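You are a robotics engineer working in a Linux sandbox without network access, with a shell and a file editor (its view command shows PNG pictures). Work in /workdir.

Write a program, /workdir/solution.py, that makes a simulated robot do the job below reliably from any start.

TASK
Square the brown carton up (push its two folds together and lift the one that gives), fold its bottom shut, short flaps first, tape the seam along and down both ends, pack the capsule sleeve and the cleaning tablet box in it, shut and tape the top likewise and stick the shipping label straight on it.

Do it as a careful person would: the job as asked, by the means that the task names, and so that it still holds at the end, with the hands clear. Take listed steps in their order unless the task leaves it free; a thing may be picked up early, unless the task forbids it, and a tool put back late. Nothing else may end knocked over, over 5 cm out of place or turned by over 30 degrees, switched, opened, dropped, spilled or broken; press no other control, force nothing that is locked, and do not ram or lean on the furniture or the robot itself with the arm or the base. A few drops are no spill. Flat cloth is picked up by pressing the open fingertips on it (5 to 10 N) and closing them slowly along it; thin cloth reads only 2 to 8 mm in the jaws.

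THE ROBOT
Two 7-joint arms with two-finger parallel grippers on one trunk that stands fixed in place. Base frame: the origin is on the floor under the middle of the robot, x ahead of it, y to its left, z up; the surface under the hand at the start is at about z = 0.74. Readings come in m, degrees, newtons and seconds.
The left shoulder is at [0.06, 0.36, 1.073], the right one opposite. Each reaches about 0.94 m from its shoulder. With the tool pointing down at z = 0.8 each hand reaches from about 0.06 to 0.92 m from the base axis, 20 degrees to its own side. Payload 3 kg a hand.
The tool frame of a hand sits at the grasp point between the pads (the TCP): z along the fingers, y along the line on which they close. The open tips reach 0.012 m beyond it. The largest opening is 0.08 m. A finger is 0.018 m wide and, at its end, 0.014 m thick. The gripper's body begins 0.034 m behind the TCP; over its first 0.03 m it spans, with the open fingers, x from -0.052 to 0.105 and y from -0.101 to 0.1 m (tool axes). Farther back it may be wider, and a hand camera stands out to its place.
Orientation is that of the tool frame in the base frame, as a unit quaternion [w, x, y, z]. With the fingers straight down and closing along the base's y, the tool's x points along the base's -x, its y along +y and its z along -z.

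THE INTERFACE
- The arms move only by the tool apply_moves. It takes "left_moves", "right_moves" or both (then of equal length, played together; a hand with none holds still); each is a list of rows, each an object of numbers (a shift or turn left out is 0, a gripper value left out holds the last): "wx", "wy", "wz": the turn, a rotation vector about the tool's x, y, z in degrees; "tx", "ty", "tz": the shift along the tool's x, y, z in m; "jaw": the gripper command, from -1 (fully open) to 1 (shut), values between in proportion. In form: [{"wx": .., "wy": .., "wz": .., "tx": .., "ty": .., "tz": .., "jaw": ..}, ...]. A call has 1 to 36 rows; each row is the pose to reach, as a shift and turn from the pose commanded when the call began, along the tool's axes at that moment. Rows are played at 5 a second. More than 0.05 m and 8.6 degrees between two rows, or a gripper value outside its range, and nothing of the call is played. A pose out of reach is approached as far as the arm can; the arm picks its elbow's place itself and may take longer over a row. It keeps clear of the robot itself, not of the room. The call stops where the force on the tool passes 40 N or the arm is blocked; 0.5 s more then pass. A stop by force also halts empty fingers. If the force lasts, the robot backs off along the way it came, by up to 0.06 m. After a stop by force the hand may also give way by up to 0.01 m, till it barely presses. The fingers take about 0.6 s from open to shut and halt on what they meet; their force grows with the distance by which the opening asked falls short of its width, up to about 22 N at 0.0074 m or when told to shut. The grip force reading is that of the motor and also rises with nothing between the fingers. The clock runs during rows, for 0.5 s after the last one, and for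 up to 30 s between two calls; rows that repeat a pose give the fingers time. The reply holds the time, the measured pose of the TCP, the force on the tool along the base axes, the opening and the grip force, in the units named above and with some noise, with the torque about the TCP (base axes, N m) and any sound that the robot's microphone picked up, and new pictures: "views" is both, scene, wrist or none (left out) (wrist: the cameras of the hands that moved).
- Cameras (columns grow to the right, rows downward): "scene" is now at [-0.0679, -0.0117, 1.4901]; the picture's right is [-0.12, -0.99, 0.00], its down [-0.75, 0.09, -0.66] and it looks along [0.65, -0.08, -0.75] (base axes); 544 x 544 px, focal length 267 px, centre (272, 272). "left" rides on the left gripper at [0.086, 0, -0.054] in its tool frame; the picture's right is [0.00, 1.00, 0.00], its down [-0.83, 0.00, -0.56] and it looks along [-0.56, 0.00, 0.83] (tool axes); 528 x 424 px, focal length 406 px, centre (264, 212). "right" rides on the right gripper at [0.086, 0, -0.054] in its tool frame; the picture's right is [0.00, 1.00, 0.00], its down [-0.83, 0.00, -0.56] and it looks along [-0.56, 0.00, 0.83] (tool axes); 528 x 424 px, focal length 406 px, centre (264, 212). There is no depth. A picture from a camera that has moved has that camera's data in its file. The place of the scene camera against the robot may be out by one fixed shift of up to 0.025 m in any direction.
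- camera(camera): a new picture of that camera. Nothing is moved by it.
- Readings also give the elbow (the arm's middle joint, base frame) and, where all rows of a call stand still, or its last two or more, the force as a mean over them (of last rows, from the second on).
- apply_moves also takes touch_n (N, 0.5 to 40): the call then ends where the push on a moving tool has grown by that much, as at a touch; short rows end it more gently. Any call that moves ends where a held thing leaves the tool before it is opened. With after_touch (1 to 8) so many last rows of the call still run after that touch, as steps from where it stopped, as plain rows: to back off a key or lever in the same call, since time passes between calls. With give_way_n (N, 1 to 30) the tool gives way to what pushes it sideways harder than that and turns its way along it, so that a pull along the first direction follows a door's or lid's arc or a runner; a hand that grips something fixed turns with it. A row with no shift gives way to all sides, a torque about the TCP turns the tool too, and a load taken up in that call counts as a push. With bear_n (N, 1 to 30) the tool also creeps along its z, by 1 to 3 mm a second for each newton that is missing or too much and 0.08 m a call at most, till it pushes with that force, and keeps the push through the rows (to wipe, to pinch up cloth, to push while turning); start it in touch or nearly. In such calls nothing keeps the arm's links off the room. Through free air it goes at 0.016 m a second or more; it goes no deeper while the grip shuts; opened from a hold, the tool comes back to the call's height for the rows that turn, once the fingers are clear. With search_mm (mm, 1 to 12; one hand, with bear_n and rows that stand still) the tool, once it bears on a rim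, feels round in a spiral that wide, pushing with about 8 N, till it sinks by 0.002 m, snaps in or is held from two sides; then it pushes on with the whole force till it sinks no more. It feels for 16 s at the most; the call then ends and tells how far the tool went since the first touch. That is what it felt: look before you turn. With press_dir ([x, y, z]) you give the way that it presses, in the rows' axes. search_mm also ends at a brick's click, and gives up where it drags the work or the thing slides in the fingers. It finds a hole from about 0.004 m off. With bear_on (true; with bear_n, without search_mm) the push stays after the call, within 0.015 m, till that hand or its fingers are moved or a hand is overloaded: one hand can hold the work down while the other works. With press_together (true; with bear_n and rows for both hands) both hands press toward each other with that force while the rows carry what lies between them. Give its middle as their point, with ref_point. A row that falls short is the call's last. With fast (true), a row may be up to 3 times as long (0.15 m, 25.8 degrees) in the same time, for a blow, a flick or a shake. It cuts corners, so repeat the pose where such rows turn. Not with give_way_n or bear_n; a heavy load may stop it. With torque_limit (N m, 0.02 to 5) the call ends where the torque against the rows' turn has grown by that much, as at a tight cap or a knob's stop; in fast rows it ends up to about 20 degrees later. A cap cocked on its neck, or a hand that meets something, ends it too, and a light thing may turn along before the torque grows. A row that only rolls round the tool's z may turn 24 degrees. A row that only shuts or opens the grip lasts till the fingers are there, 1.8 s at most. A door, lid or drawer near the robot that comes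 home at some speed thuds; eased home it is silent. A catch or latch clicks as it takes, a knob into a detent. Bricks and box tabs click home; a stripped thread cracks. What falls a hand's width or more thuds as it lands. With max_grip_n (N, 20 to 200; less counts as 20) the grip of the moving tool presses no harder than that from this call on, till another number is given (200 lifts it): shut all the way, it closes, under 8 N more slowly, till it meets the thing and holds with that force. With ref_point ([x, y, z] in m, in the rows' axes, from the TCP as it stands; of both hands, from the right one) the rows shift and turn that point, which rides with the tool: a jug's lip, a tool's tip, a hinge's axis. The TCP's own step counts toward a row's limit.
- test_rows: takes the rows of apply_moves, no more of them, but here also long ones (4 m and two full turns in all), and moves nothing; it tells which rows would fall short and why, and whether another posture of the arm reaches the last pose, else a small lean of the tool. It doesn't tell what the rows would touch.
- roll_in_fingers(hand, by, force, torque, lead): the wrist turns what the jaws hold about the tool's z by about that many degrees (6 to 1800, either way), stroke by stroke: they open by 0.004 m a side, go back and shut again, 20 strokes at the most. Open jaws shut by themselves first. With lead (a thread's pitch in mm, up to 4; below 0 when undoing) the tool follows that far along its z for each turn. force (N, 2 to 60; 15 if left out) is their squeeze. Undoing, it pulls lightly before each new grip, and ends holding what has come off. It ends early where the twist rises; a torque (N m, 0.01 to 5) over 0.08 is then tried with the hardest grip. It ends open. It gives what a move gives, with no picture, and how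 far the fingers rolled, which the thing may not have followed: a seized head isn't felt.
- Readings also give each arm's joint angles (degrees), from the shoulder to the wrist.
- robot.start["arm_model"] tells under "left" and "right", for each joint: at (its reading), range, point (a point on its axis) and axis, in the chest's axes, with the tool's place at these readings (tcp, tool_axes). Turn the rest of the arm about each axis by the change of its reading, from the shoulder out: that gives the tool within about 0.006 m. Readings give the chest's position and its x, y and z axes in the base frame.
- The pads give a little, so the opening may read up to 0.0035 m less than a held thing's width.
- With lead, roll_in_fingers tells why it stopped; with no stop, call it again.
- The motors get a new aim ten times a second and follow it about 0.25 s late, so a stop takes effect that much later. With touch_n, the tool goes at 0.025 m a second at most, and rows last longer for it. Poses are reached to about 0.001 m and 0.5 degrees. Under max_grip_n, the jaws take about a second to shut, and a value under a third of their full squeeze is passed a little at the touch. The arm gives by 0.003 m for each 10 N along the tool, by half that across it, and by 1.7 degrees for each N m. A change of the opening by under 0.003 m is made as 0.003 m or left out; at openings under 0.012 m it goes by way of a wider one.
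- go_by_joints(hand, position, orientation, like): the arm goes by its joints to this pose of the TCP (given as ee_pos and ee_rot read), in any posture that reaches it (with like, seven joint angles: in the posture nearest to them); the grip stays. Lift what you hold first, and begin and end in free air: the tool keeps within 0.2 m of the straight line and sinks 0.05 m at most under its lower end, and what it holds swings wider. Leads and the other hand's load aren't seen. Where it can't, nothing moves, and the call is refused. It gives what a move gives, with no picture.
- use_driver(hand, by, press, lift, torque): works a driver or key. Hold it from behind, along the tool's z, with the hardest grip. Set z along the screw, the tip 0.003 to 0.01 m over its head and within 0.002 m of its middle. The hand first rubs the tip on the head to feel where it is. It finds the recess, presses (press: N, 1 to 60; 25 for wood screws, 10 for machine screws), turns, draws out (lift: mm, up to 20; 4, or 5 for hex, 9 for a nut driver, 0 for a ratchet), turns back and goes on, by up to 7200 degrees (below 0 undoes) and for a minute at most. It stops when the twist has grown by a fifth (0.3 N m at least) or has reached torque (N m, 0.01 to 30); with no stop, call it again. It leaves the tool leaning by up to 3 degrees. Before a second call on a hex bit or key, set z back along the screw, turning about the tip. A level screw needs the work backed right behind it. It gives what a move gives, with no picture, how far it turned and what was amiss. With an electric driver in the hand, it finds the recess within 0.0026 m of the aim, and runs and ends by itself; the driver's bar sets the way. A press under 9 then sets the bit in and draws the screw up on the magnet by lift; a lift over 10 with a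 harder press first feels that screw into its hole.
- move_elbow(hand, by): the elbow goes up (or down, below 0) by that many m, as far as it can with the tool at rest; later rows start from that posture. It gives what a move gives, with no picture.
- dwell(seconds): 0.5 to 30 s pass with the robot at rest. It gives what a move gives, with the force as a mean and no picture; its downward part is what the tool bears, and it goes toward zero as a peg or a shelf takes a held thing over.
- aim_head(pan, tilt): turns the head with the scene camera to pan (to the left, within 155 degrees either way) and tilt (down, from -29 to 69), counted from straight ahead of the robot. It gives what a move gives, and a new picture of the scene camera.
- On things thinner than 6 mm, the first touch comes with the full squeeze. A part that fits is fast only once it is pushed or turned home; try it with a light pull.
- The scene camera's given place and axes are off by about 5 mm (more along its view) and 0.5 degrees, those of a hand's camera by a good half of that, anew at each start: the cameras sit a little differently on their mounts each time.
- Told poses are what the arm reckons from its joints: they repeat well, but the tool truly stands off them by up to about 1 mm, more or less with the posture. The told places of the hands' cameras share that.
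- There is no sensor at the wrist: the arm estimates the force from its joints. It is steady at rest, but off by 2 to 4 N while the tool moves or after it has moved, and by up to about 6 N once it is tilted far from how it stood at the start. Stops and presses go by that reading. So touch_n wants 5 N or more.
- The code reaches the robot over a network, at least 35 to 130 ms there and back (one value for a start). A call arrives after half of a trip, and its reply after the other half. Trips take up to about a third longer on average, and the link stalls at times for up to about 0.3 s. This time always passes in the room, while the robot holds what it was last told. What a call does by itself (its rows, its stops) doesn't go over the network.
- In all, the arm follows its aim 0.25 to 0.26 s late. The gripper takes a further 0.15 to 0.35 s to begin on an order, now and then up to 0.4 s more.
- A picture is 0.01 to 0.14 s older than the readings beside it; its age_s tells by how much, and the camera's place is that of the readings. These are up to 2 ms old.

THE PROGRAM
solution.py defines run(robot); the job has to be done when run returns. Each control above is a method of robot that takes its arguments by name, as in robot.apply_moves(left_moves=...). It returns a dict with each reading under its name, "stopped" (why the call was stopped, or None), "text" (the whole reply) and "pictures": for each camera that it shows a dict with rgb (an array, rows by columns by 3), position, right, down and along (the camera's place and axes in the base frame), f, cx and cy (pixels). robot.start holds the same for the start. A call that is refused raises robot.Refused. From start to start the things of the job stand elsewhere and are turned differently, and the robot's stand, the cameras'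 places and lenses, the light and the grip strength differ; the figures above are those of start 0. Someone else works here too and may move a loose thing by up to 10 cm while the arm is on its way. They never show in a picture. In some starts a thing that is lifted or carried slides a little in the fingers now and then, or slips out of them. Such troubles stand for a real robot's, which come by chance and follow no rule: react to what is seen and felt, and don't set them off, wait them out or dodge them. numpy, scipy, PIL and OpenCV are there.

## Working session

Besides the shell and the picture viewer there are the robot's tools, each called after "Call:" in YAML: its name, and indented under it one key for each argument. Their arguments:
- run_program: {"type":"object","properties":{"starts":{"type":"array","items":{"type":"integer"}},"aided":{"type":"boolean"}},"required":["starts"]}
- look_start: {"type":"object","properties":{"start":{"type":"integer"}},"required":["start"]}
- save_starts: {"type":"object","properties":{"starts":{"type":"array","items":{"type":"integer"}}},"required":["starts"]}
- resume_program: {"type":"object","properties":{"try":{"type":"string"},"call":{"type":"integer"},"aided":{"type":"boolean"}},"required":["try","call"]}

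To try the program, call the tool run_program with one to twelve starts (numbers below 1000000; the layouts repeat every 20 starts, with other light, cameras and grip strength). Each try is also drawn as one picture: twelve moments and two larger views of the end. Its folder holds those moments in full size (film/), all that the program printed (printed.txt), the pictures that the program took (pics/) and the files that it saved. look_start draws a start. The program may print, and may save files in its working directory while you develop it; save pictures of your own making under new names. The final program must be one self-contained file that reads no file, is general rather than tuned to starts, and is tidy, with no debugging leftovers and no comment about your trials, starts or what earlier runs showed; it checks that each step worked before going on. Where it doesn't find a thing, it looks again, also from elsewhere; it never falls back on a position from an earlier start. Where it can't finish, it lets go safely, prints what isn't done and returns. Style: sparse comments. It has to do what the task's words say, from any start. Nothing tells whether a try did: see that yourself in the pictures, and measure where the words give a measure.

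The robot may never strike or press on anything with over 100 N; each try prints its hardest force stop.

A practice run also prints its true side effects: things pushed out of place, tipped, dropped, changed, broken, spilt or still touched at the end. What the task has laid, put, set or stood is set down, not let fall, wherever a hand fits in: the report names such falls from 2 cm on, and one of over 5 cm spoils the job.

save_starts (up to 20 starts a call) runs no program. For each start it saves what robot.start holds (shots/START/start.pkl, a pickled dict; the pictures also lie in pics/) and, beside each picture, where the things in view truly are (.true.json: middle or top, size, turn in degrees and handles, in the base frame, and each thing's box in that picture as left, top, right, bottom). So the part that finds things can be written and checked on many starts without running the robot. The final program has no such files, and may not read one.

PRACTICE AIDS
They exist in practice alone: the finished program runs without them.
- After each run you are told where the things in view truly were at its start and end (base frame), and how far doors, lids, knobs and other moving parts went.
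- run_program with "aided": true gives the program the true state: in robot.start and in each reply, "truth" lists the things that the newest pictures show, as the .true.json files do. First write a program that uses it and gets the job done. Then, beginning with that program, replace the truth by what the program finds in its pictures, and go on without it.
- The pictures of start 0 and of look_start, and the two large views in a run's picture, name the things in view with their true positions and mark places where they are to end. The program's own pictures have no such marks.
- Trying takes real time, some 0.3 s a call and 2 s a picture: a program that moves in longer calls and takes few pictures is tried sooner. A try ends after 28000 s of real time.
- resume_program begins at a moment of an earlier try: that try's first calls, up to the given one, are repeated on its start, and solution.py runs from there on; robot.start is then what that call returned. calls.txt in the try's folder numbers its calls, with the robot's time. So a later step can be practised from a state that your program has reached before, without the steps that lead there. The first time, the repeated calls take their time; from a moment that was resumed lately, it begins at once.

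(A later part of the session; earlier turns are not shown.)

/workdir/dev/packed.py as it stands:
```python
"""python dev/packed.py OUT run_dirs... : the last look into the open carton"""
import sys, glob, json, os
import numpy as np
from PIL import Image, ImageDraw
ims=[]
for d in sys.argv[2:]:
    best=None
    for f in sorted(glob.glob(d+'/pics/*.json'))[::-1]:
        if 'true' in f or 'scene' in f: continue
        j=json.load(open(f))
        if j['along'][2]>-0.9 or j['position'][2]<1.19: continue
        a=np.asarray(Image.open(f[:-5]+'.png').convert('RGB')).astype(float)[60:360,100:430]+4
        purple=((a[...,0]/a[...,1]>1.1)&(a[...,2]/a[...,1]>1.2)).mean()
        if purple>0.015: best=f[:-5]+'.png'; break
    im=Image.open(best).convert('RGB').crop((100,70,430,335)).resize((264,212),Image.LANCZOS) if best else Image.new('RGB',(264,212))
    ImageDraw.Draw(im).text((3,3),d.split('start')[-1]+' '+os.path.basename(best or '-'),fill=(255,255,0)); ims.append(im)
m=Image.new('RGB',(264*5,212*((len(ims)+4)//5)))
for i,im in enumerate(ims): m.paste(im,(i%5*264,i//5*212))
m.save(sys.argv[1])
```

Call:
run_program:
  starts: [8010,8011,8012,8013,8014,8015,8016,8017,8018,8019]

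```text
start 8010: the program ran to its end; ended at 929 s after 354 calls; force stops 0; side effects: capsule sleeve was let fall 2 cm into its place; cleaning tablet box was let fall 3 cm into its place; picture: runs/160_start8010/film.png
truly, at the start (base frame, m): capsule sleeve middle [0.54, 0.107, 0.76], turned -180.0 degrees; brown carton inside top [0.4, -0.05, 0.813], turned -90.0 degrees; cleaning tablet box middle [0.628, -0.133, 0.757], turned -94.0 degrees; shipping label middle [0.595, 0.21, 0.815], turned -90.0 degrees; long dark post middle [0.615, 0.405, 0.832], turned -90.0 degrees; label feeder middle [0.621, 0.21, 0.777], turned -90.0 degrees; long dark post middle [0.615, 0.455, 0.832], turned -90.0 degrees; brass thumb nut middle [0.535, 0.41, 0.75], turned -90.0 degrees; brown carton back top flap middle [0.531, -0.19, 0.751], turned to 0.0 degrees (shut 90.0, open 0.0); brass thumb nut middle [0.535, 0.465, 0.75], turned -90.0 degrees; brown carton back wall middle [0.445, -0.19, 0.751], turned to 178.0 degrees (shut 90.0, open 0.0); short pale post middle [0.615, 0.505, 0.818], turned -90.0 degrees; post rack middle [0.615, 0.48, 0.758], turned -90.0 degrees; brown carton back bottom flap middle [0.359, -0.19, 0.751], turned to 0.0 degrees (shut 90.0, open 0.0); red tape gun middle [0.509, -0.426, 0.769], turned 10.0 degrees; brown carton front top flap middle [0.531, -0.05, 0.742], turned to 0.0 degrees (shut 90.0, open 0.0)
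truly, at the end (base frame, m): brown carton middle [0.499, -0.09, 0.792], turned -96.0 degrees; shipping label middle [0.455, -0.084, 0.845], turned -5.0 degrees; long dark post middle [0.615, 0.405, 0.832], turned -90.0 degrees; red tape gun middle [0.512, -0.423, 0.769], turned 11.0 degrees; long dark post middle [0.615, 0.455, 0.832], turned -90.0 degrees; folded orange t-shirt middle [0.521, -0.635, 0.791], turned -90.0 degrees; pale shelf middle [0.42, 0.52, 0.745], turned -90.0 degrees; folded orange t-shirt middle [0.522, -0.64, 0.771], turned -89.0 degrees; short pale post middle [0.615, 0.505, 0.818], turned -90.0 degrees; folded orange t-shirt middle [0.52, -0.633, 0.75], turned -91.0 degrees; brown carton right top flap middle [0.42, -0.149, 0.839], turned to 90.0 degrees (shut 90.0, open 0.0); brown carton right wall middle [0.417, -0.184, 0.792], turned to 89.8 degrees (shut 90.0, open 0.0); short pale post middle [0.615, 0.555, 0.818], turned -90.0 degrees; label feeder middle [0.621, 0.21, 0.777], turned -90.0 degrees; post rack middle [0.615, 0.48, 0.758], turned -90.0 degrees; small carafe middle [0.445, 0.665, 0.774], turned -90.0 degrees
truly, parts that move: brown carton back top flap turns from 90 (shut) to 0 (open) degrees: 0 at the start, -111.6 to 90.3 on the way, 90.3 at the end; brown carton back wall turns from 90 (shut) to 0 (open) degrees: 178 at the start, 47.9 to 178 on the way, 90.2 at the end; brown carton back bottom flap turns from 90 (shut) to 0 (open) degrees: 0 at the start, 0 to 90.4 on the way, 90 at the end; brown carton front top flap turns from 90 (shut) to 0 (open) degrees: 0 at the start, -112.2 to 90.3 on the way, 90.3 at the end; brown carton left top flap turns from 90 (shut) to 0 (open) degrees: 0 at the start, 0 to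 135.4 on the way, 90 at the end; brown carton left wall turns from 90 (shut) to 0 (open) degrees: 2 at the start, 2 to 132.1 on the way, 89.8 at the end; brown carton right wall turns from 90 (shut) to 0 (open) degrees: 2 at the start, 2 to 89.9 on the way, 89.8 at the end; brown carton right bottom flap turns from 90 (shut) to 0 (open) degrees: -0 at the start, -0 to 91.5 on the way, 89.7 at the end
The job is done.

start 8011: the program ran to its end; ended at 932 s after 364 calls; force stops 0; side effects: capsule sleeve was let fall 2 cm into its place; picture: runs/160_start8011/film.png
truly, at the start (base frame, m): capsule sleeve middle [0.482, 0.165, 0.76], turned -106.0 degrees; brown carton inside top [0.4, -0.1, 0.813], turned -90.0 degrees; cleaning tablet box middle [0.633, -0.168, 0.757], turned 64.0 degrees; shipping label middle [0.595, 0.16, 0.815], turned -90.0 degrees; long dark post middle [0.615, 0.355, 0.832], turned -90.0 degrees; label feeder middle [0.621, 0.16, 0.777], turned -90.0 degrees; brown carton back top flap middle [0.531, -0.24, 0.751], turned to 0.0 degrees (shut 90.0, open 0.0); long dark post middle [0.615, 0.405, 0.832], turned -90.0 degrees; brass thumb nut middle [0.535, 0.36, 0.75], turned -90.0 degrees; brown carton back wall middle [0.445, -0.24, 0.751], turned to 178.0 degrees (shut 90.0, open 0.0); red tape gun middle [0.509, -0.476, 0.769], turned 10.0 degrees; brass thumb nut middle [0.535, 0.415, 0.75], turned -90.0 degrees; leaflet middle [0.819, -0.17, 0.873], turned -90.0 degrees; short pale post middle [0.615, 0.455, 0.818], turned -90.0 degrees; brown carton front top flap middle [0.531, -0.1, 0.742], turned to 0.0 degrees (shut 90.0, open 0.0); post rack middle [0.615, 0.43, 0.758], turned -90.0 degrees
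truly, at the end (base frame, m): brown carton middle [0.492, -0.115, 0.792], turned -89.0 degrees; shipping label middle [0.447, -0.112, 0.845], turned 1.0 degrees; long dark post middle [0.615, 0.355, 0.832], turned -90.0 degrees; long dark post middle [0.615, 0.405, 0.832], turned -90.0 degrees; red tape gun middle [0.513, -0.477, 0.769], turned 11.0 degrees; pale shelf middle [0.42, 0.47, 0.745], turned -90.0 degrees; short pale post middle [0.615, 0.455, 0.818], turned -90.0 degrees; brown carton right top flap middle [0.421, -0.182, 0.839], turned to 90.0 degrees (shut 90.0, open 0.0); brown carton right wall middle [0.422, -0.218, 0.792], turned to 89.8 degrees (shut 90.0, open 0.0); short pale post middle [0.615, 0.505, 0.818], turned -90.0 degrees; folded orange t-shirt middle [0.522, -0.686, 0.791], turned -90.0 degrees; post rack middle [0.615, 0.43, 0.758], turned -90.0 degrees; folded orange t-shirt middle [0.522, -0.69, 0.771], turned -89.0 degrees; small carafe middle [0.445, 0.615, 0.774], turned -90.0 degrees; brown carton back top flap middle [0.384, -0.117, 0.843], turned to 90.3 degrees (shut 90.0, open 0.0); folded orange t-shirt middle [0.521, -0.684, 0.75], turned -91.0 degrees
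truly, parts that move: brown carton back top flap turns from 90 (shut) to 0 (open) degrees: 0 at the start, -112 to 90.3 on the way, 90.3 at the end; brown carton back wall turns from 90 (shut) to 0 (open) degrees: 178 at the start, 47.7 to 178 on the way, 90.2 at the end; brown carton front top flap turns from 90 (shut) to 0 (open) degrees: 0 at the start, -111.3 to 90.3 on the way, 90.3 at the end; brown carton back bottom flap turns from 90 (shut) to 0 (open) degrees: 0 at the start, 0 to 90.4 on the way, 90 at the end; brown carton front bottom flap turns from 90 (shut) to 0 (open) degrees: 0 at the start, 0 to 90.4 on the way, 90 at the end; brown carton left top flap turns from 90 (shut) to 0 (open) degrees: 0 at the start, 0 to 135.9 on the way, 90 at the end; brown carton left wall turns from 90 (shut) to 0 (open) degrees: 2 at the start, 2 to 132.3 on the way, 89.8 at the end; brown carton left bottom flap turns from 90 (shut) to 0 (open) degrees: 0 at the start, 0 to 150.4 on the way, 89.7 at the end
The job is done.

start 8012: the program ran to its end; ended at 912 s after 355 calls; force stops 0; side effects: capsule sleeve was let fall 2 cm into its place; cleaning tablet box was let fall 2 cm into its place; picture: runs/160_start8012/film.png
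truly, at the start (base frame, m): brown carton middle [0.491, 0.02, 0.742], turned -80.0 degrees; capsule sleeve middle [0.693, -0.049, 0.76], turned -76.0 degrees; brown carton inside top [0.447, 0.012, 0.813], turned -80.0 degrees; cleaning tablet box middle [0.695, -0.27, 0.757], turned 94.0 degrees; shipping label middle [0.661, 0.228, 0.815], turned -123.0 degrees; brown carton back wall middle [0.515, -0.118, 0.751], turned to 178.0 degrees (shut 90.0, open 0.0); label feeder middle [0.683, 0.214, 0.777], turned -123.0 degrees; brown carton left wall middle [0.486, 0.05, 0.748], turned to 2.0 degrees (shut 90.0, open 0.0); brown carton back bottom flap middle [0.43, -0.133, 0.751], turned to 0.0 degrees (shut 90.0, open 0.0); brown carton back top flap middle [0.6, -0.103, 0.751], turned to 0.0 degrees (shut 90.0, open 0.0); brown carton left top flap middle [0.567, 0.064, 0.748], turned to 0.0 degrees (shut 90.0, open 0.0); long dark post middle [0.665, 0.405, 0.832], turned -90.0 degrees; brown carton left bottom flap middle [0.404, 0.036, 0.748], turned to 0.0 degrees (shut 90.0, open 0.0); brown carton front top flap middle [0.576, 0.035, 0.742], turned to 0.0 degrees (shut 90.0, open 0.0); brown carton front bottom flap middle [0.406, 0.005, 0.742], turned to 0.0 degrees (shut 90.0, open 0.0); long dark post middle [0.665, 0.455, 0.832], turned -90.0 degrees
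truly, at the end (base frame, m): brown carton middle [0.499, -0.087, 0.792], turned -90.0 degrees; shipping label middle [0.456, -0.091, 0.845], turned -180.0 degrees; pale shelf middle [0.47, 0.52, 0.745], turned -90.0 degrees; long dark post middle [0.665, 0.405, 0.832], turned -90.0 degrees; folded orange t-shirt middle [0.571, -0.635, 0.791], turned -90.0 degrees; long dark post middle [0.665, 0.455, 0.832], turned -90.0 degrees; brown carton right top flap middle [0.427, -0.153, 0.839], turned to 90.0 degrees (shut 90.0, open 0.0); brown carton right wall middle [0.427, -0.189, 0.792], turned to 89.8 degrees (shut 90.0, open 0.0); brass thumb nut middle [0.585, 0.465, 0.75], turned -90.0 degrees; folded orange t-shirt middle [0.572, -0.64, 0.771], turned -89.0 degrees; red tape gun middle [0.621, -0.435, 0.769], turned -1.0 degrees; folded orange t-shirt middle [0.57, -0.634, 0.75], turned -91.0 degrees; short pale post middle [0.665, 0.555, 0.818], turned -90.0 degrees; brown carton back top flap middle [0.391, -0.087, 0.843], turned to 90.2 degrees (shut 90.0, open 0.0); post rack middle [0.665, 0.48, 0.758], turned -90.0 degrees; brown carton front top flap middle [0.463, -0.087, 0.843], turned to 90.3 degrees (shut 90.0, open 0.0)
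truly, parts that move: brown carton back wall turns from 90 (shut) to 0 (open) degrees: 178 at the start, 47.2 to 178 on the way, 90.2 at the end; brown carton left wall turns from 90 (shut) to 0 (open) degrees: 2 at the start, 2 to 132.8 on the way, 89.8 at the end; brown carton back bottom flap turns from 90 (shut) to 0 (open) degrees: 0 at the start, 0 to 90.4 on the way, 90 at the end; brown carton back top flap turns from 90 (shut) to 0 (open) degrees: 0 at the start, -111.7 to 90.2 on the way, 90.2 at the end; brown carton left top flap turns from 90 (shut) to 0 (open) degrees: 0 at the start, 0 to 135.9 on the way, 90 at the end; brown carton left bottom flap turns from 90 (shut) to 0 (open) degrees: 0 at the start, 0 to 150.2 on the way, 89.7 at the end; brown carton front top flap turns from 90 (shut) to 0 (open) degrees: 0 at the start, -112.1 to 90.3 on the way, 90.3 at the end; brown carton front bottom flap turns from 90 (shut) to 0 (open) degrees: 0 at the start, 0 to 90.4 on the way, 90 at the end
The job is done.

start 8013: the program ran to its end; ended at 918 s after 360 calls; force stops 0; side effects: capsule sleeve was let fall 2 cm into its place; cleaning tablet box was let fall 2 cm into its place; picture: runs/160_start8013/film.png
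truly, at the start (base frame, m): capsule sleeve middle [0.613, -0.055, 0.76], turned -119.0 degrees; brown carton inside top [0.347, -0.037, 0.813], turned -100.0 degrees; cleaning tablet box middle [0.622, -0.233, 0.757], turned -96.0 degrees; shipping label middle [0.516, 0.185, 0.815], turned -80.0 degrees; red tape gun middle [0.429, -0.45, 0.769], turned 16.0 degrees; label feeder middle [0.542, 0.19, 0.777], turned -80.0 degrees; long dark post middle [0.565, 0.355, 0.832], turned -90.0 degrees; brown carton back top flap middle [0.451, -0.198, 0.751], turned to 0.0 degrees (shut 90.0, open 0.0); leaflet middle [0.802, -0.075, 0.873], turned -85.0 degrees; long dark post middle [0.565, 0.405, 0.832], turned -90.0 degrees; brown carton back wall middle [0.366, -0.182, 0.751], turned to 178.0 degrees (shut 90.0, open 0.0); short pale post middle [0.565, 0.455, 0.818], turned -90.0 degrees; folded orange t-shirt middle [0.472, -0.685, 0.791], turned -90.0 degrees; brown carton left top flap middle [0.478, -0.03, 0.748], turned to 0.0 degrees (shut 90.0, open 0.0); brass thumb nut middle [0.485, 0.36, 0.75], turned -90.0 degrees; folded orange t-shirt middle [0.472, -0.69, 0.771], turned -89.0 degrees
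truly, at the end (base frame, m): brown carton middle [0.516, -0.11, 0.792], turned -86.0 degrees; shipping label middle [0.473, -0.114, 0.845], turned 5.0 degrees; long dark post middle [0.565, 0.355, 0.832], turned -90.0 degrees; long dark post middle [0.565, 0.405, 0.832], turned -90.0 degrees; red tape gun middle [0.43, -0.448, 0.769], turned 17.0 degrees; short pale post middle [0.565, 0.455, 0.818], turned -90.0 degrees; brass thumb nut middle [0.485, 0.36, 0.75], turned -90.0 degrees; brass thumb nut middle [0.485, 0.415, 0.75], turned -90.0 degrees; pale shelf middle [0.37, 0.47, 0.745], turned -90.0 degrees; short pale post middle [0.565, 0.505, 0.818], turned -90.0 degrees; folded orange t-shirt middle [0.472, -0.685, 0.791], turned -90.0 degrees; brown carton right top flap middle [0.449, -0.181, 0.839], turned to 90.0 degrees (shut 90.0, open 0.0); post rack middle [0.565, 0.43, 0.758], turned -90.0 degrees; brown carton right wall middle [0.451, -0.217, 0.792], turned to 89.8 degrees (shut 90.0, open 0.0); label feeder middle [0.542, 0.19, 0.777], turned -80.0 degrees; folded orange t-shirt middle [0.472, -0.69, 0.771], turned -89.0 degrees
truly, parts that move: brown carton back top flap turns from 90 (shut) to 0 (open) degrees: 0 at the start, -111.7 to 90.4 on the way, 90.3 at the end; brown carton back wall turns from 90 (shut) to 0 (open) degrees: 178 at the start, 47.4 to 178 on the way, 90.2 at the end; brown carton left top flap turns from 90 (shut) to 0 (open) degrees: 0 at the start, 0 to 135.9 on the way, 90 at the end; brown carton back bottom flap turns from 90 (shut) to 0 (open) degrees: 0 at the start, 0 to 90.4 on the way, 90 at the end; brown carton front top flap turns from 90 (shut) to 0 (open) degrees: 0 at the start, -111.4 to 90.3 on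 the way, 90.3 at the end; brown carton left wall turns from 90 (shut) to 0 (open) degrees: 2 at the start, 2 to 132.6 on the way, 89.8 at the end; brown carton right top flap turns from 90 (shut) to 0 (open) degrees: -0 at the start, -0.6 to 90 on the way, 90 at the end; brown carton left bottom flap turns from 90 (shut) to 0 (open) degrees: 0 at the start, 0 to 147 on the way, 89.7 at the end
The job is done.

start 8014: the program ran to its end; ended at 950 s after 373 calls; force stops 1, the hardest at 40 N; side effects: capsule sleeve was let fall 2 cm into its place; cleaning tablet box was let fall 3 cm into its place; picture: runs/160_start8014/film.png
truly, at the start (base frame, m): capsule sleeve middle [0.65, -0.02, 0.76], turned -87.0 degrees; brown carton inside top [0.4, -0.05, 0.813], turned -90.0 degrees; cleaning tablet box middle [0.61, -0.207, 0.757], turned 77.0 degrees; shipping label middle [0.595, 0.21, 0.815], turned -90.0 degrees; label feeder middle [0.621, 0.21, 0.777], turned -90.0 degrees; long dark post middle [0.615, 0.405, 0.832], turned -90.0 degrees; long dark post middle [0.615, 0.455, 0.832], turned -90.0 degrees; brown carton back top flap middle [0.531, -0.19, 0.751], turned to 0.0 degrees (shut 90.0, open 0.0); brown carton back wall middle [0.445, -0.19, 0.751], turned to 178.0 degrees (shut 90.0, open 0.0); brass thumb nut middle [0.535, 0.41, 0.75], turned -90.0 degrees; red tape gun middle [0.509, -0.426, 0.769], turned 10.0 degrees; short pale post middle [0.615, 0.505, 0.818], turned -90.0 degrees; leaflet middle [0.819, -0.12, 0.873], turned -90.0 degrees; brown carton front top flap middle [0.531, -0.05, 0.742], turned to 0.0 degrees (shut 90.0, open 0.0); brass thumb nut middle [0.535, 0.465, 0.75], turned -90.0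 degrees; brown carton back bottom flap middle [0.359, -0.19, 0.751], turned to 0.0 degrees (shut 90.0, open 0.0)
truly, at the end (base frame, m): brown carton middle [0.494, -0.092, 0.792], turned -93.0 degrees; shipping label middle [0.452, -0.087, 0.845], turned -2.0 degrees; long dark post middle [0.615, 0.405, 0.832], turned -90.0 degrees; red tape gun middle [0.512, -0.425, 0.769], turned 11.0 degrees; long dark post middle [0.615, 0.455, 0.832], turned -90.0 degrees; folded orange t-shirt middle [0.522, -0.636, 0.791], turned -90.0 degrees; brass thumb nut middle [0.535, 0.41, 0.75], turned -90.0 degrees; pale shelf middle [0.42, 0.52, 0.745], turned -90.0 degrees; brass thumb nut middle [0.535, 0.465, 0.75], turned -90.0 degrees; folded orange t-shirt middle [0.522, -0.641, 0.771], turned -89.0 degrees; short pale post middle [0.615, 0.505, 0.818], turned -90.0 degrees; brown carton right top flap middle [0.419, -0.155, 0.839], turned to 90.0 degrees (shut 90.0, open 0.0); brown carton right wall middle [0.417, -0.19, 0.792], turned to 89.8 degrees (shut 90.0, open 0.0); folded orange t-shirt middle [0.521, -0.634, 0.75], turned -91.0 degrees; short pale post middle [0.615, 0.555, 0.818], turned -90.0 degrees; label feeder middle [0.621, 0.21, 0.777], turned -90.0 degrees
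truly, parts that move: brown carton back top flap turns from 90 (shut) to 0 (open) degrees: 0 at the start, -111.9 to 90.4 on the way, 90.3 at the end; brown carton back wall turns from 90 (shut) to 0 (open) degrees: 178 at the start, 47.4 to 178 on the way, 90.2 at the end; brown carton front top flap turns from 90 (shut) to 0 (open) degrees: 0 at the start, -111.1 to 90.3 on the way, 90.3 at the end; brown carton back bottom flap turns from 90 (shut) to 0 (open) degrees: 0 at the start, 0 to 90.4 on the way, 90 at the end; brown carton left top flap turns from 90 (shut) to 0 (open) degrees: 0 at the start, 0 to 135.5 on the way, 90 at the end; brown carton right bottom flap turns from 90 (shut) to 0 (open) degrees: -0 at the start, -0 to 151 on the way, 89.8 at the end; brown carton right wall turns from 90 (shut) to 0 (open) degrees: 2 at the start, 2 to 132.6 on the way, 89.8 at the end; brown carton left wall turns from 90 (shut) to 0 (open) degrees: 2 at the start, 2 to 132.6 on the way, 89.8 at the end
Trouble in the step 'make room': the arm was stopped: stopped in row 1 (left hand): the force on the tool passed its limit at 40 N (the readings are from after the stop); the commanded pose is now the measured one
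The job is done.

start 8015: the program ran to its end; ended at 982 s after 393 calls; force stops 1, the hardest at 40 N; side effects: capsule sleeve was let fall 2 cm into its place; picture: runs/160_start8015/film.png
truly, at the start (base frame, m): capsule sleeve middle [0.592, -0.025, 0.76], turned -98.0 degrees; brown carton inside top [0.351, -0.081, 0.813], turned -100.0 degrees; cleaning tablet box middle [0.608, -0.246, 0.757], turned 132.0 degrees; shipping label middle [0.494, 0.165, 0.815], turned -65.0 degrees; red tape gun middle [0.436, -0.408, 0.769], turned 2.0 degrees; label feeder middle [0.518, 0.176, 0.777], turned -65.0 degrees; brown carton back top flap middle [0.456, -0.242, 0.751], turned to 0.0 degrees (shut 90.0, open 0.0); brown carton back wall middle [0.37, -0.227, 0.751], turned to 178.0 degrees (shut 90.0, open 0.0); folded orange t-shirt middle [0.472, -0.635, 0.791], turned -90.0 degrees; leaflet middle [0.79, -0.16, 0.873], turned -87.0 degrees; long dark post middle [0.565, 0.405, 0.832], turned -90.0 degrees; folded orange t-shirt middle [0.472, -0.64, 0.771], turned -89.0 degrees; folded orange t-shirt middle [0.471, -0.633, 0.75], turned -91.0 degrees; brown carton front top flap middle [0.48, -0.104, 0.742], turned to 0.0 degrees (shut 90.0, open 0.0); long dark post middle [0.565, 0.455, 0.832], turned -90.0 degrees; brown carton left top flap middle [0.481, -0.073, 0.748], turned to 0.0 degrees (shut 90.0, open 0.0)
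truly, at the end (base frame, m): brown carton middle [0.496, -0.139, 0.792], turned -89.0 degrees; shipping label middle [0.452, -0.139, 0.845], turned 2.0 degrees; long dark post middle [0.565, 0.405, 0.832], turned -90.0 degrees; long dark post middle [0.565, 0.455, 0.832], turned -90.0 degrees; red tape gun middle [0.438, -0.409, 0.769], turned 3.0 degrees; brass thumb nut middle [0.485, 0.41, 0.75], turned -90.0 degrees; folded orange t-shirt middle [0.472, -0.635, 0.791], turned -90.0 degrees; brown carton right top flap middle [0.425, -0.206, 0.839], turned to 90.0 degrees (shut 90.0, open 0.0); short pale post middle [0.565, 0.505, 0.818], turned -90.0 degrees; brass thumb nut middle [0.485, 0.465, 0.75], turned -90.0 degrees; brown carton right wall middle [0.426, -0.242, 0.792], turned to 89.8 degrees (shut 90.0, open 0.0); folded orange t-shirt middle [0.472, -0.64, 0.771], turned -89.0 degrees; pale shelf middle [0.37, 0.52, 0.745], turned -90.0 degrees; label feeder middle [0.519, 0.176, 0.777], turned -66.0 degrees; folded orange t-shirt middle [0.471, -0.633, 0.75], turned -91.0 degrees; short pale post middle [0.565, 0.555, 0.818], turned -90.0 degrees
truly, parts that move: brown carton back top flap turns from 90 (shut) to 0 (open) degrees: 0 at the start, -112.4 to 90.3 on the way, 90.3 at the end; brown carton back wall turns from 90 (shut) to 0 (open) degrees: 178 at the start, 47.6 to 178 on the way, 90.2 at the end; brown carton front top flap turns from 90 (shut) to 0 (open) degrees: 0 at the start, -112.1 to 90.3 on the way, 90.3 at the end; brown carton left top flap turns from 90 (shut) to 0 (open) degrees: 0 at the start, 0 to 136 on the way, 90 at the end; brown carton back bottom flap turns from 90 (shut) to 0 (open) degrees: 0 at the start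, 0 to 90.4 on the way, 90 at the end; brown carton right wall turns from 90 (shut) to 0 (open) degrees: 2 at the start, 2 to 89.9 on the way, 89.8 at the end; brown carton right bottom flap turns from 90 (shut) to 0 (open) degrees: -0 at the start, -0 to 92 on the way, 89.8 at the end; brown carton right top flap turns from 90 (shut) to 0 (open) degrees: -0 at the start, -1.5 to 136 on the way, 90 at the end
The job is done.

start 8016: the program ran to its end; ended at 429 s after 221 calls; force stops 0; side effects: order carton left bottom is still touched; order carton right bottom is still touched; picture: runs/160_start8016/film.png
truly, at the start (base frame, m): capsule sleeve middle [0.713, 0.102, 0.76], turned 95.0 degrees; brown carton inside top [0.461, 0.026, 0.813], turned -110.0 degrees; cleaning tablet box middle [0.661, -0.162, 0.757], turned -107.0 degrees; shipping label middle [0.593, 0.273, 0.815], turned -94.0 degrees; label feeder middle [0.619, 0.272, 0.777], turned -94.0 degrees; red tape gun middle [0.551, -0.324, 0.769], turned -9.0 degrees; long dark post middle [0.665, 0.455, 0.832], turned -90.0 degrees; brown carton back top flap middle [0.536, -0.15, 0.751], turned to 0.0 degrees (shut 90.0, open 0.0); long dark post middle [0.665, 0.505, 0.832], turned -90.0 degrees; brown carton back wall middle [0.455, -0.121, 0.751], turned to 178.0 degrees (shut 90.0, open 0.0); brass thumb nut middle [0.585, 0.46, 0.75], turned -90.0 degrees; leaflet middle [0.907, -0.124, 0.873], turned -93.0 degrees; brown carton front top flap middle [0.584, -0.019, 0.742], turned to 0.0 degrees (shut 90.0, open 0.0); short pale post middle [0.665, 0.555, 0.818], turned -90.0 degrees; brown carton left top flap middle [0.59, 0.011, 0.748], turned to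 0.0 degrees (shut 90.0, open 0.0); brass thumb nut middle [0.585, 0.515, 0.75], turned -90.0 degrees
truly, at the end (base frame, m): brown carton middle [0.312, -0.061, 0.729], turned -90.0 degrees; capsule sleeve middle [0.713, 0.102, 0.76], turned 95.0 degrees; cleaning tablet box middle [0.7, -0.158, 0.757], turned -90.0 degrees; shipping label middle [0.593, 0.273, 0.815], turned -94.0 degrees; folded orange t-shirt middle [0.572, -0.585, 0.791], turned -90.0 degrees; brown carton right top flap middle [0.339, -0.182, 0.833], turned to -0.1 degrees (shut 90.0, open 0.0); folded orange t-shirt middle [0.572, -0.59, 0.771], turned -89.0 degrees; red tape gun middle [0.551, -0.324, 0.769], turned -9.0 degrees; long dark post middle [0.665, 0.455, 0.832], turned -90.0 degrees; label feeder middle [0.619, 0.272, 0.777], turned -94.0 degrees; folded orange t-shirt middle [0.571, -0.583, 0.75], turned -91.0 degrees; brass thumb nut middle [0.585, 0.46, 0.75], turned -90.0 degrees; pale shelf middle [0.47, 0.57, 0.745], turned -90.0 degrees; brass thumb nut middle [0.585, 0.515, 0.75], turned -90.0 degrees; brown carton back top flap middle [0.302, -0.099, 0.892], turned to 0.1 degrees (shut 90.0, open 0.0); brown carton right wall middle [0.272, -0.182, 0.785], turned to 74.2 degrees (shut 90.0, open 0.0)
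truly, parts that move: brown carton back top flap turns from 90 (shut) to 0 (open) degrees: 0 at the start, 0 to 0.1 on the way, 0.1 at the end; brown carton back wall turns from 90 (shut) to 0 (open) degrees: 178 at the start, 48.5 to 178 on the way, 105.8 at the end; brown carton front top flap turns from 90 (shut) to 0 (open) degrees: 0 at the start, 0 to 9.8 on the way, 0.9 at the end; brown carton left top flap turns from 90 (shut) to 0 (open) degrees: 0 at the start, -0.1 to 0 on the way, -0.1 at the end; brown carton left wall turns from 90 (shut) to 0 (open) degrees: 2 at the start, 2 to 131.5 on the way, 74.2 at the end; brown carton left bottom flap turns from 90 (shut) to 0 (open) degrees: 0 at the start, 0 to 0.5 on the way, 0.5 at the end; brown carton front bottom flap turns from 90 (shut) to 0 (open) degrees: 0 at the start, -0.1 to 0 on the way, -0.1 at the end; brown carton back bottom flap turns from 90 (shut) to 0 (open) degrees: 0 at the start, 0 to 0.1 on the way, 0.1 at the end
Trouble in the step 'stand it bottom up': the carton wasn't found
Trouble in the step 'stand it bottom up': the flaps don't stand as they should
Trouble in the step 'stand it bottom up': the right arm fell short
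Trouble in the step 'stand it bottom up': the right arm fell short
Trouble in the step 'stand it bottom up': the right arm fell short
Trouble in the step 'stand it bottom up': the right arm fell short
Trouble in the step 'stand it bottom up': the right arm fell short
Trouble in the step 'stand it bottom up': the right arm fell short
Not done: stand it bottom up; fold the bottom's short flaps; fold the bottom's long flaps; tape the bottom; lay the carton on its side; stand it upright; spread the top's long flaps; pack the capsule sleeve; pack the tablet box; fold the top's short flaps; fold the top's long flaps; tape the top; stick the label on

start 8017: the program ran to its end; ended at 1103 s after 438 calls; force stops 0; side effects: capsule sleeve was let fall 2 cm into its place; picture: runs/160_start8017/film.png
truly, at the start (base frame, m): capsule sleeve middle [0.513, 0.145, 0.76], turned -5.0 degrees; brown carton inside top [0.38, -0.058, 0.813], turned -89.0 degrees; cleaning tablet box middle [0.626, -0.129, 0.757], turned -57.0 degrees; shipping label middle [0.696, 0.254, 0.815], turned -62.0 degrees; long dark post middle [0.615, 0.455, 0.832], turned -90.0 degrees; brown carton back top flap middle [0.514, -0.195, 0.751], turned to 0.0 degrees (shut 90.0, open 0.0); label feeder middle [0.719, 0.266, 0.777], turned -62.0 degrees; long dark post middle [0.615, 0.505, 0.832], turned -90.0 degrees; red tape gun middle [0.583, -0.387, 0.769], turned -3.0 degrees; brown carton back wall middle [0.428, -0.197, 0.751], turned to 178.0 degrees (shut 90.0, open 0.0); leaflet middle [0.807, -0.064, 0.873], turned -95.0 degrees; brown carton left top flap middle [0.506, -0.025, 0.748], turned to 0.0 degrees (shut 90.0, open 0.0); brass thumb nut middle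 [0.535, 0.46, 0.75], turned -90.0 degrees; short pale post middle [0.615, 0.555, 0.818], turned -90.0 degrees; post rack middle [0.615, 0.53, 0.758], turned -90.0 degrees; brown carton left wall middle [0.424, -0.027, 0.748], turned to 2.0 degrees (shut 90.0, open 0.0)
truly, at the end (base frame, m): brown carton middle [0.503, -0.094, 0.792], turned -89.0 degrees; shipping label middle [0.46, -0.097, 0.845], turned -178.0 degrees; folded orange t-shirt middle [0.521, -0.585, 0.791], turned -90.0 degrees; long dark post middle [0.615, 0.455, 0.832], turned -90.0 degrees; folded orange t-shirt middle [0.522, -0.59, 0.771], turned -89.0 degrees; long dark post middle [0.615, 0.505, 0.832], turned -90.0 degrees; brass thumb nut middle [0.535, 0.46, 0.75], turned -90.0 degrees; folded orange t-shirt middle [0.52, -0.583, 0.75], turned -91.0 degrees; brown carton right top flap middle [0.432, -0.162, 0.839], turned to 90.0 degrees (shut 90.0, open 0.0); brown carton right wall middle [0.433, -0.198, 0.792], turned to 89.8 degrees (shut 90.0, open 0.0); red tape gun middle [0.588, -0.385, 0.769], turned -3.0 degrees; brass thumb nut middle [0.535, 0.515, 0.75], turned -90.0 degrees; pale shelf middle [0.42, 0.57, 0.745], turned -90.0 degrees; short pale post middle [0.615, 0.555, 0.818], turned -90.0 degrees; post rack middle [0.615, 0.53, 0.758], turned -90.0 degrees; short pale post middle [0.615, 0.605, 0.818], turned -90.0 degrees
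truly, parts that move: brown carton back top flap turns from 90 (shut) to 0 (open) degrees: 0 at the start, -111.5 to 90.3 on the way, 90.3 at the end; brown carton back wall turns from 90 (shut) to 0 (open) degrees: 178 at the start, 47.3 to 178 on the way, 90.2 at the end; brown carton left top flap turns from 90 (shut) to 0 (open) degrees: 0 at the start, 0 to 135.8 on the way, 90 at the end; brown carton left wall turns from 90 (shut) to 0 (open) degrees: 2 at the start, 2 to 132.7 on the way, 89.8 at the end; brown carton back bottom flap turns from 90 (shut) to 0 (open) degrees: 0 at the start, 0 to 90.4 on the way, 90 at the end; brown carton left bottom flap turns from 90 (shut) to 0 (open) degrees: 0 at the start, 0 to 150.6 on the way, 89.7 at the end; brown carton front top flap turns from 90 (shut) to 0 (open) degrees: 0 at the start, -111.8 to 90.3 on the way, 90.3 at the end; brown carton right wall turns from 90 (shut) to 0 (open) degrees: 2 at the start, 2 to 89.9 on the way, 89.8 at the end
Trouble in the step 'tape the top': the arm was stopped: stopped in row 9 (right hand): the held thing left the tool; the commanded pose is now the measured one
The job is done.

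start 8018: the program ran to its end; ended at 1000 s after 401 calls; force stops 0; side effects: capsule sleeve was let fall 2 cm into its place; picture: runs/160_start8018/film.png
truly, at the start (base frame, m): capsule sleeve middle [0.475, 0.128, 0.76], turned 164.0 degrees; brown carton inside top [0.435, -0.134, 0.813], turned -84.0 degrees; cleaning tablet box middle [0.711, -0.261, 0.757], turned 133.0 degrees; shipping label middle [0.664, 0.19, 0.815], turned -90.0 degrees; brown carton back wall middle [0.495, -0.268, 0.751], turned to 178.0 degrees (shut 90.0, open 0.0); brown carton back top flap middle [0.581, -0.259, 0.751], turned to 0.0 degrees (shut 90.0, open 0.0); brown carton back bottom flap middle [0.409, -0.277, 0.751], turned to 0.0 degrees (shut 90.0, open 0.0); red tape gun middle [0.602, -0.477, 0.769], turned -1.0 degrees; label feeder middle [0.69, 0.19, 0.777], turned -90.0 degrees; brown carton front top flap middle [0.566, -0.119, 0.742], turned to 0.0 degrees (shut 90.0, open 0.0); brown carton left wall middle [0.477, -0.099, 0.748], turned to 2.0 degrees (shut 90.0, open 0.0); brown carton front bottom flap middle [0.394, -0.138, 0.742], turned to 0.0 degrees (shut 90.0, open 0.0); brown carton left top flap middle [0.558, -0.09, 0.748], turned to 0.0 degrees (shut 90.0, open 0.0); brown carton left bottom flap middle [0.395, -0.108, 0.748], turned to 0.0 degrees (shut 90.0, open 0.0); long dark post middle [0.665, 0.355, 0.832], turned -90.0 degrees; long dark post middle [0.665, 0.405, 0.832], turned -90.0 degrees
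truly, at the end (base frame, m): brown carton middle [0.503, -0.172, 0.792], turned -93.0 degrees; shipping label middle [0.459, -0.169, 0.845], turned -2.0 degrees; brown carton right top flap middle [0.428, -0.235, 0.839], turned to 90.0 degrees (shut 90.0, open 0.0); brown carton right wall middle [0.426, -0.27, 0.792], turned to 89.8 degrees (shut 90.0, open 0.0); pale shelf middle [0.47, 0.47, 0.745], turned -90.0 degrees; brown carton back top flap middle [0.395, -0.167, 0.843], turned to 90.3 degrees (shut 90.0, open 0.0); long dark post middle [0.665, 0.355, 0.832], turned -90.0 degrees; long dark post middle [0.665, 0.405, 0.832], turned -90.0 degrees; brown carton front top flap middle [0.467, -0.17, 0.843], turned to 90.3 degrees (shut 90.0, open 0.0); brass thumb nut middle [0.585, 0.36, 0.75], turned -90.0 degrees; brass thumb nut middle [0.585, 0.415, 0.75], turned -90.0 degrees; red tape gun middle [0.605, -0.477, 0.769], turned 0.0 degrees; short pale post middle [0.665, 0.455, 0.818], turned -90.0 degrees; folded orange t-shirt middle [0.572, -0.685, 0.791], turned -90.0 degrees; brown carton back wall middle [0.359, -0.165, 0.792], turned to 90.2 degrees (shut 90.0, open 0.0); small carafe middle [0.495, 0.615, 0.774], turned -90.0 degrees
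truly, parts that move: brown carton back wall turns from 90 (shut) to 0 (open) degrees: 178 at the start, 47.4 to 178 on the way, 90.2 at the end; brown carton back top flap turns from 90 (shut) to 0 (open) degrees: 0 at the start, -111.2 to 90.3 on the way, 90.3 at the end; brown carton back bottom flap turns from 90 (shut) to 0 (open) degrees: 0 at the start, 0 to 90.4 on the way, 90 at the end; brown carton front top flap turns from 90 (shut) to 0 (open) degrees: 0 at the start, -112.3 to 90.3 on the way, 90.3 at the end; brown carton left wall turns from 90 (shut) to 0 (open) degrees: 2 at the start, 2 to 132.6 on the way, 89.8 at the end; brown carton front bottom flap turns from 90 (shut) to 0 (open) degrees: 0 at the start, 0 to 90.4 on the way, 90 at the end; brown carton left top flap turns from 90 (shut) to 0 (open) degrees: 0 at the start, 0 to 134.5 on the way, 90 at the end; brown carton left bottom flap turns from 90 (shut) to 0 (open) degrees: 0 at the start, 0 to 150.1 on the way, 89.7 at the end
The job is done.

start 8019: the program ran to its end; ended at 928 s after 367 calls; force stops 0; side effects: cleaning tablet box was let fall 2 cm into its place; picture: runs/160_start8019/film.png
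truly, at the start (base frame, m): capsule sleeve middle [0.706, 0.147, 0.76], turned -70.0 degrees; brown carton inside top [0.446, 0.037, 0.813], turned -67.0 degrees; cleaning tablet box middle [0.697, -0.166, 0.757], turned 49.0 degrees; shipping label middle [0.539, 0.261, 0.815], turned -57.0 degrees; label feeder middle [0.561, 0.275, 0.777], turned -57.0 degrees; brown carton left top flap middle [0.551, 0.115, 0.748], turned to 0.0 degrees (shut 90.0, open 0.0); long dark post middle [0.665, 0.505, 0.832], turned -90.0 degrees; red tape gun middle [0.576, -0.333, 0.769], turned 3.0 degrees; brown carton front top flap middle [0.566, 0.089, 0.742], turned to 0.0 degrees (shut 90.0, open 0.0); brown carton left wall middle [0.475, 0.082, 0.748], turned to 2.0 degrees (shut 90.0, open 0.0); brown carton right wall middle [0.555, -0.102, 0.744], turned to 2.0 degrees (shut 90.0, open 0.0); long dark post middle [0.665, 0.555, 0.832], turned -90.0 degrees; brown carton back wall middle [0.543, -0.074, 0.751], turned to 178.0 degrees (shut 90.0, open 0.0); brass thumb nut middle [0.585, 0.51, 0.75], turned -90.0 degrees; brown carton back bottom flap middle [0.463, -0.108, 0.751], turned to 0.0 degrees (shut 90.0, open 0.0); brown carton back top flap middle [0.622, -0.04, 0.751], turned to 0.0 degrees (shut 90.0, open 0.0)
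truly, at the end (base frame, m): brown carton middle [0.498, -0.061, 0.792], turned -89.0 degrees; shipping label middle [0.454, -0.067, 0.845], turned 0.0 degrees; folded orange t-shirt middle [0.572, -0.535, 0.791], turned -90.0 degrees; label feeder middle [0.561, 0.275, 0.777], turned -57.0 degrees; folded orange t-shirt middle [0.572, -0.54, 0.771], turned -89.0 degrees; folded orange t-shirt middle [0.571, -0.533, 0.75], turned -91.0 degrees; red tape gun middle [0.583, -0.333, 0.769], turned 3.0 degrees; brown carton right top flap middle [0.427, -0.128, 0.839], turned to 90.0 degrees (shut 90.0, open 0.0); brass thumb nut middle [0.585, 0.51, 0.75], turned -90.0 degrees; brown carton right wall middle [0.427, -0.164, 0.792], turned to 89.8 degrees (shut 90.0, open 0.0); long dark post middle [0.665, 0.555, 0.832], turned -90.0 degrees; pale shelf middle [0.47, 0.62, 0.745], turned -90.0 degrees; brown carton left wall middle [0.425, 0.04, 0.792], turned to 89.8 degrees (shut 90.0, open 0.0); brown carton left top flap middle [0.425, 0.004, 0.839], turned to 90.0 degrees (shut 90.0, open 0.0)
truly, parts that move: brown carton left top flap turns from 90 (shut) to 0 (open) degrees: 0 at the start, 0 to 135.8 on the way, 90 at the end; brown carton front top flap turns from 90 (shut) to 0 (open) degrees: 0 at the start, -111.4 to 90.3 on the way, 90.3 at the end; brown carton left wall turns from 90 (shut) to 0 (open) degrees: 2 at the start, 2 to 132.8 on the way, 89.8 at the end; brown carton right wall turns from 90 (shut) to 0 (open) degrees: 2 at the start, 2 to 132.8 on the way, 89.8 at the end; brown carton back wall turns from 90 (shut) to 0 (open) degrees: 178 at the start, 47.2 to 178 on the way, 90.2 at the end; brown carton back bottom flap turns from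 90 (shut) to 0 (open) degrees: 0 at the start, 0 to 90.4 on the way, 90 at the end; brown carton back top flap turns from 90 (shut) to 0 (open) degrees: 0 at the start, -111.5 to 90.3 on the way, 90.2 at the end; brown carton left bottom flap turns from 90 (shut) to 0 (open) degrees: 0 at the start, 0 to 151.2 on the way, 89.7 at the end
The job is done.
```

```bash
cd /workdir; cmp solution.py final_v8.py && echo same; python dev/ends.py /tmp/e1.png runs/160_start80{10,11,12,13,14}; python dev/ends.py /tmp/e2.png runs/160_start80{15,17,18,19}; python dev/packed.py /tmp/p.png runs/160_start80{10,11,12,13,14,15,17,18,19}; cat runs/160_start8016/printed.txt | tail -40; ls runs/160_start8016 runs/160_start8016/pics
```

```text
same
Trouble in the step 'stand it bottom up': the carton wasn't found
Trouble in the step 'stand it bottom up': the flaps don't stand as they should
Trouble in the step 'stand it bottom up': the right arm fell short
Trouble in the step 'stand it bottom up': the right arm fell short
Trouble in the step 'stand it bottom up': the right arm fell short
Trouble in the step 'stand it bottom up': the right arm fell short
Trouble in the step 'stand it bottom up': the right arm fell short
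Trouble in the step 'stand it bottom up': the right arm fell short
Not done: stand it bottom up; fold the bottom's short flaps; fold the bottom's long flaps; tape the bottom; lay the carton on its side; stand it upright; spread the top's long flaps; pack the capsule sleeve; pack the tablet box; fold the top's short flaps; fold the top's long flaps; tape the top; stick the label on
runs/160_start8016:
calls.txt
film
film.png
pics
printed.txt
solution.py

runs/160_start8016/pics:
000_left.json
000_left.png
000_right.json
000_right.png
000_scene.json
000_scene.png
005_left.json
005_left.png
006_right.json
006_right.png
008_left.json
008_left.png
009_right.json
009_right.png
013_right.json
013_right.png
016_right.json
016_right.png
031_left.json
031_left.png
034_left.json
034_left.png
040_left.json
040_left.png
043_left.json
043_left.png
049_left.json
049_left.png
055_left.json
055_left.png
085_left.json
085_left.png
090_left.json
090_left.png
100_left.json
100_left.png
102_left.json
102_left.png
104_left.json
104_left.png
108_right.json
108_right.png
113_left.json
113_left.png
117_right.json
117_right.png
122_left.json
122_left.png
124_left.json
124_left.png
128_right.json
128_right.png
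133_left.json
133_left.png
137_right.json
137_right.png
142_left.json
142_left.png
144_left.json
144_left.png
152_left.json
152_left.png
154_left.json
154_left.png
171_left.json
171_left.png
190_left.json
190_left.png
206_left.json
206_left.png
225_left.json
225_left.png
244_left.json
244_left.png
```

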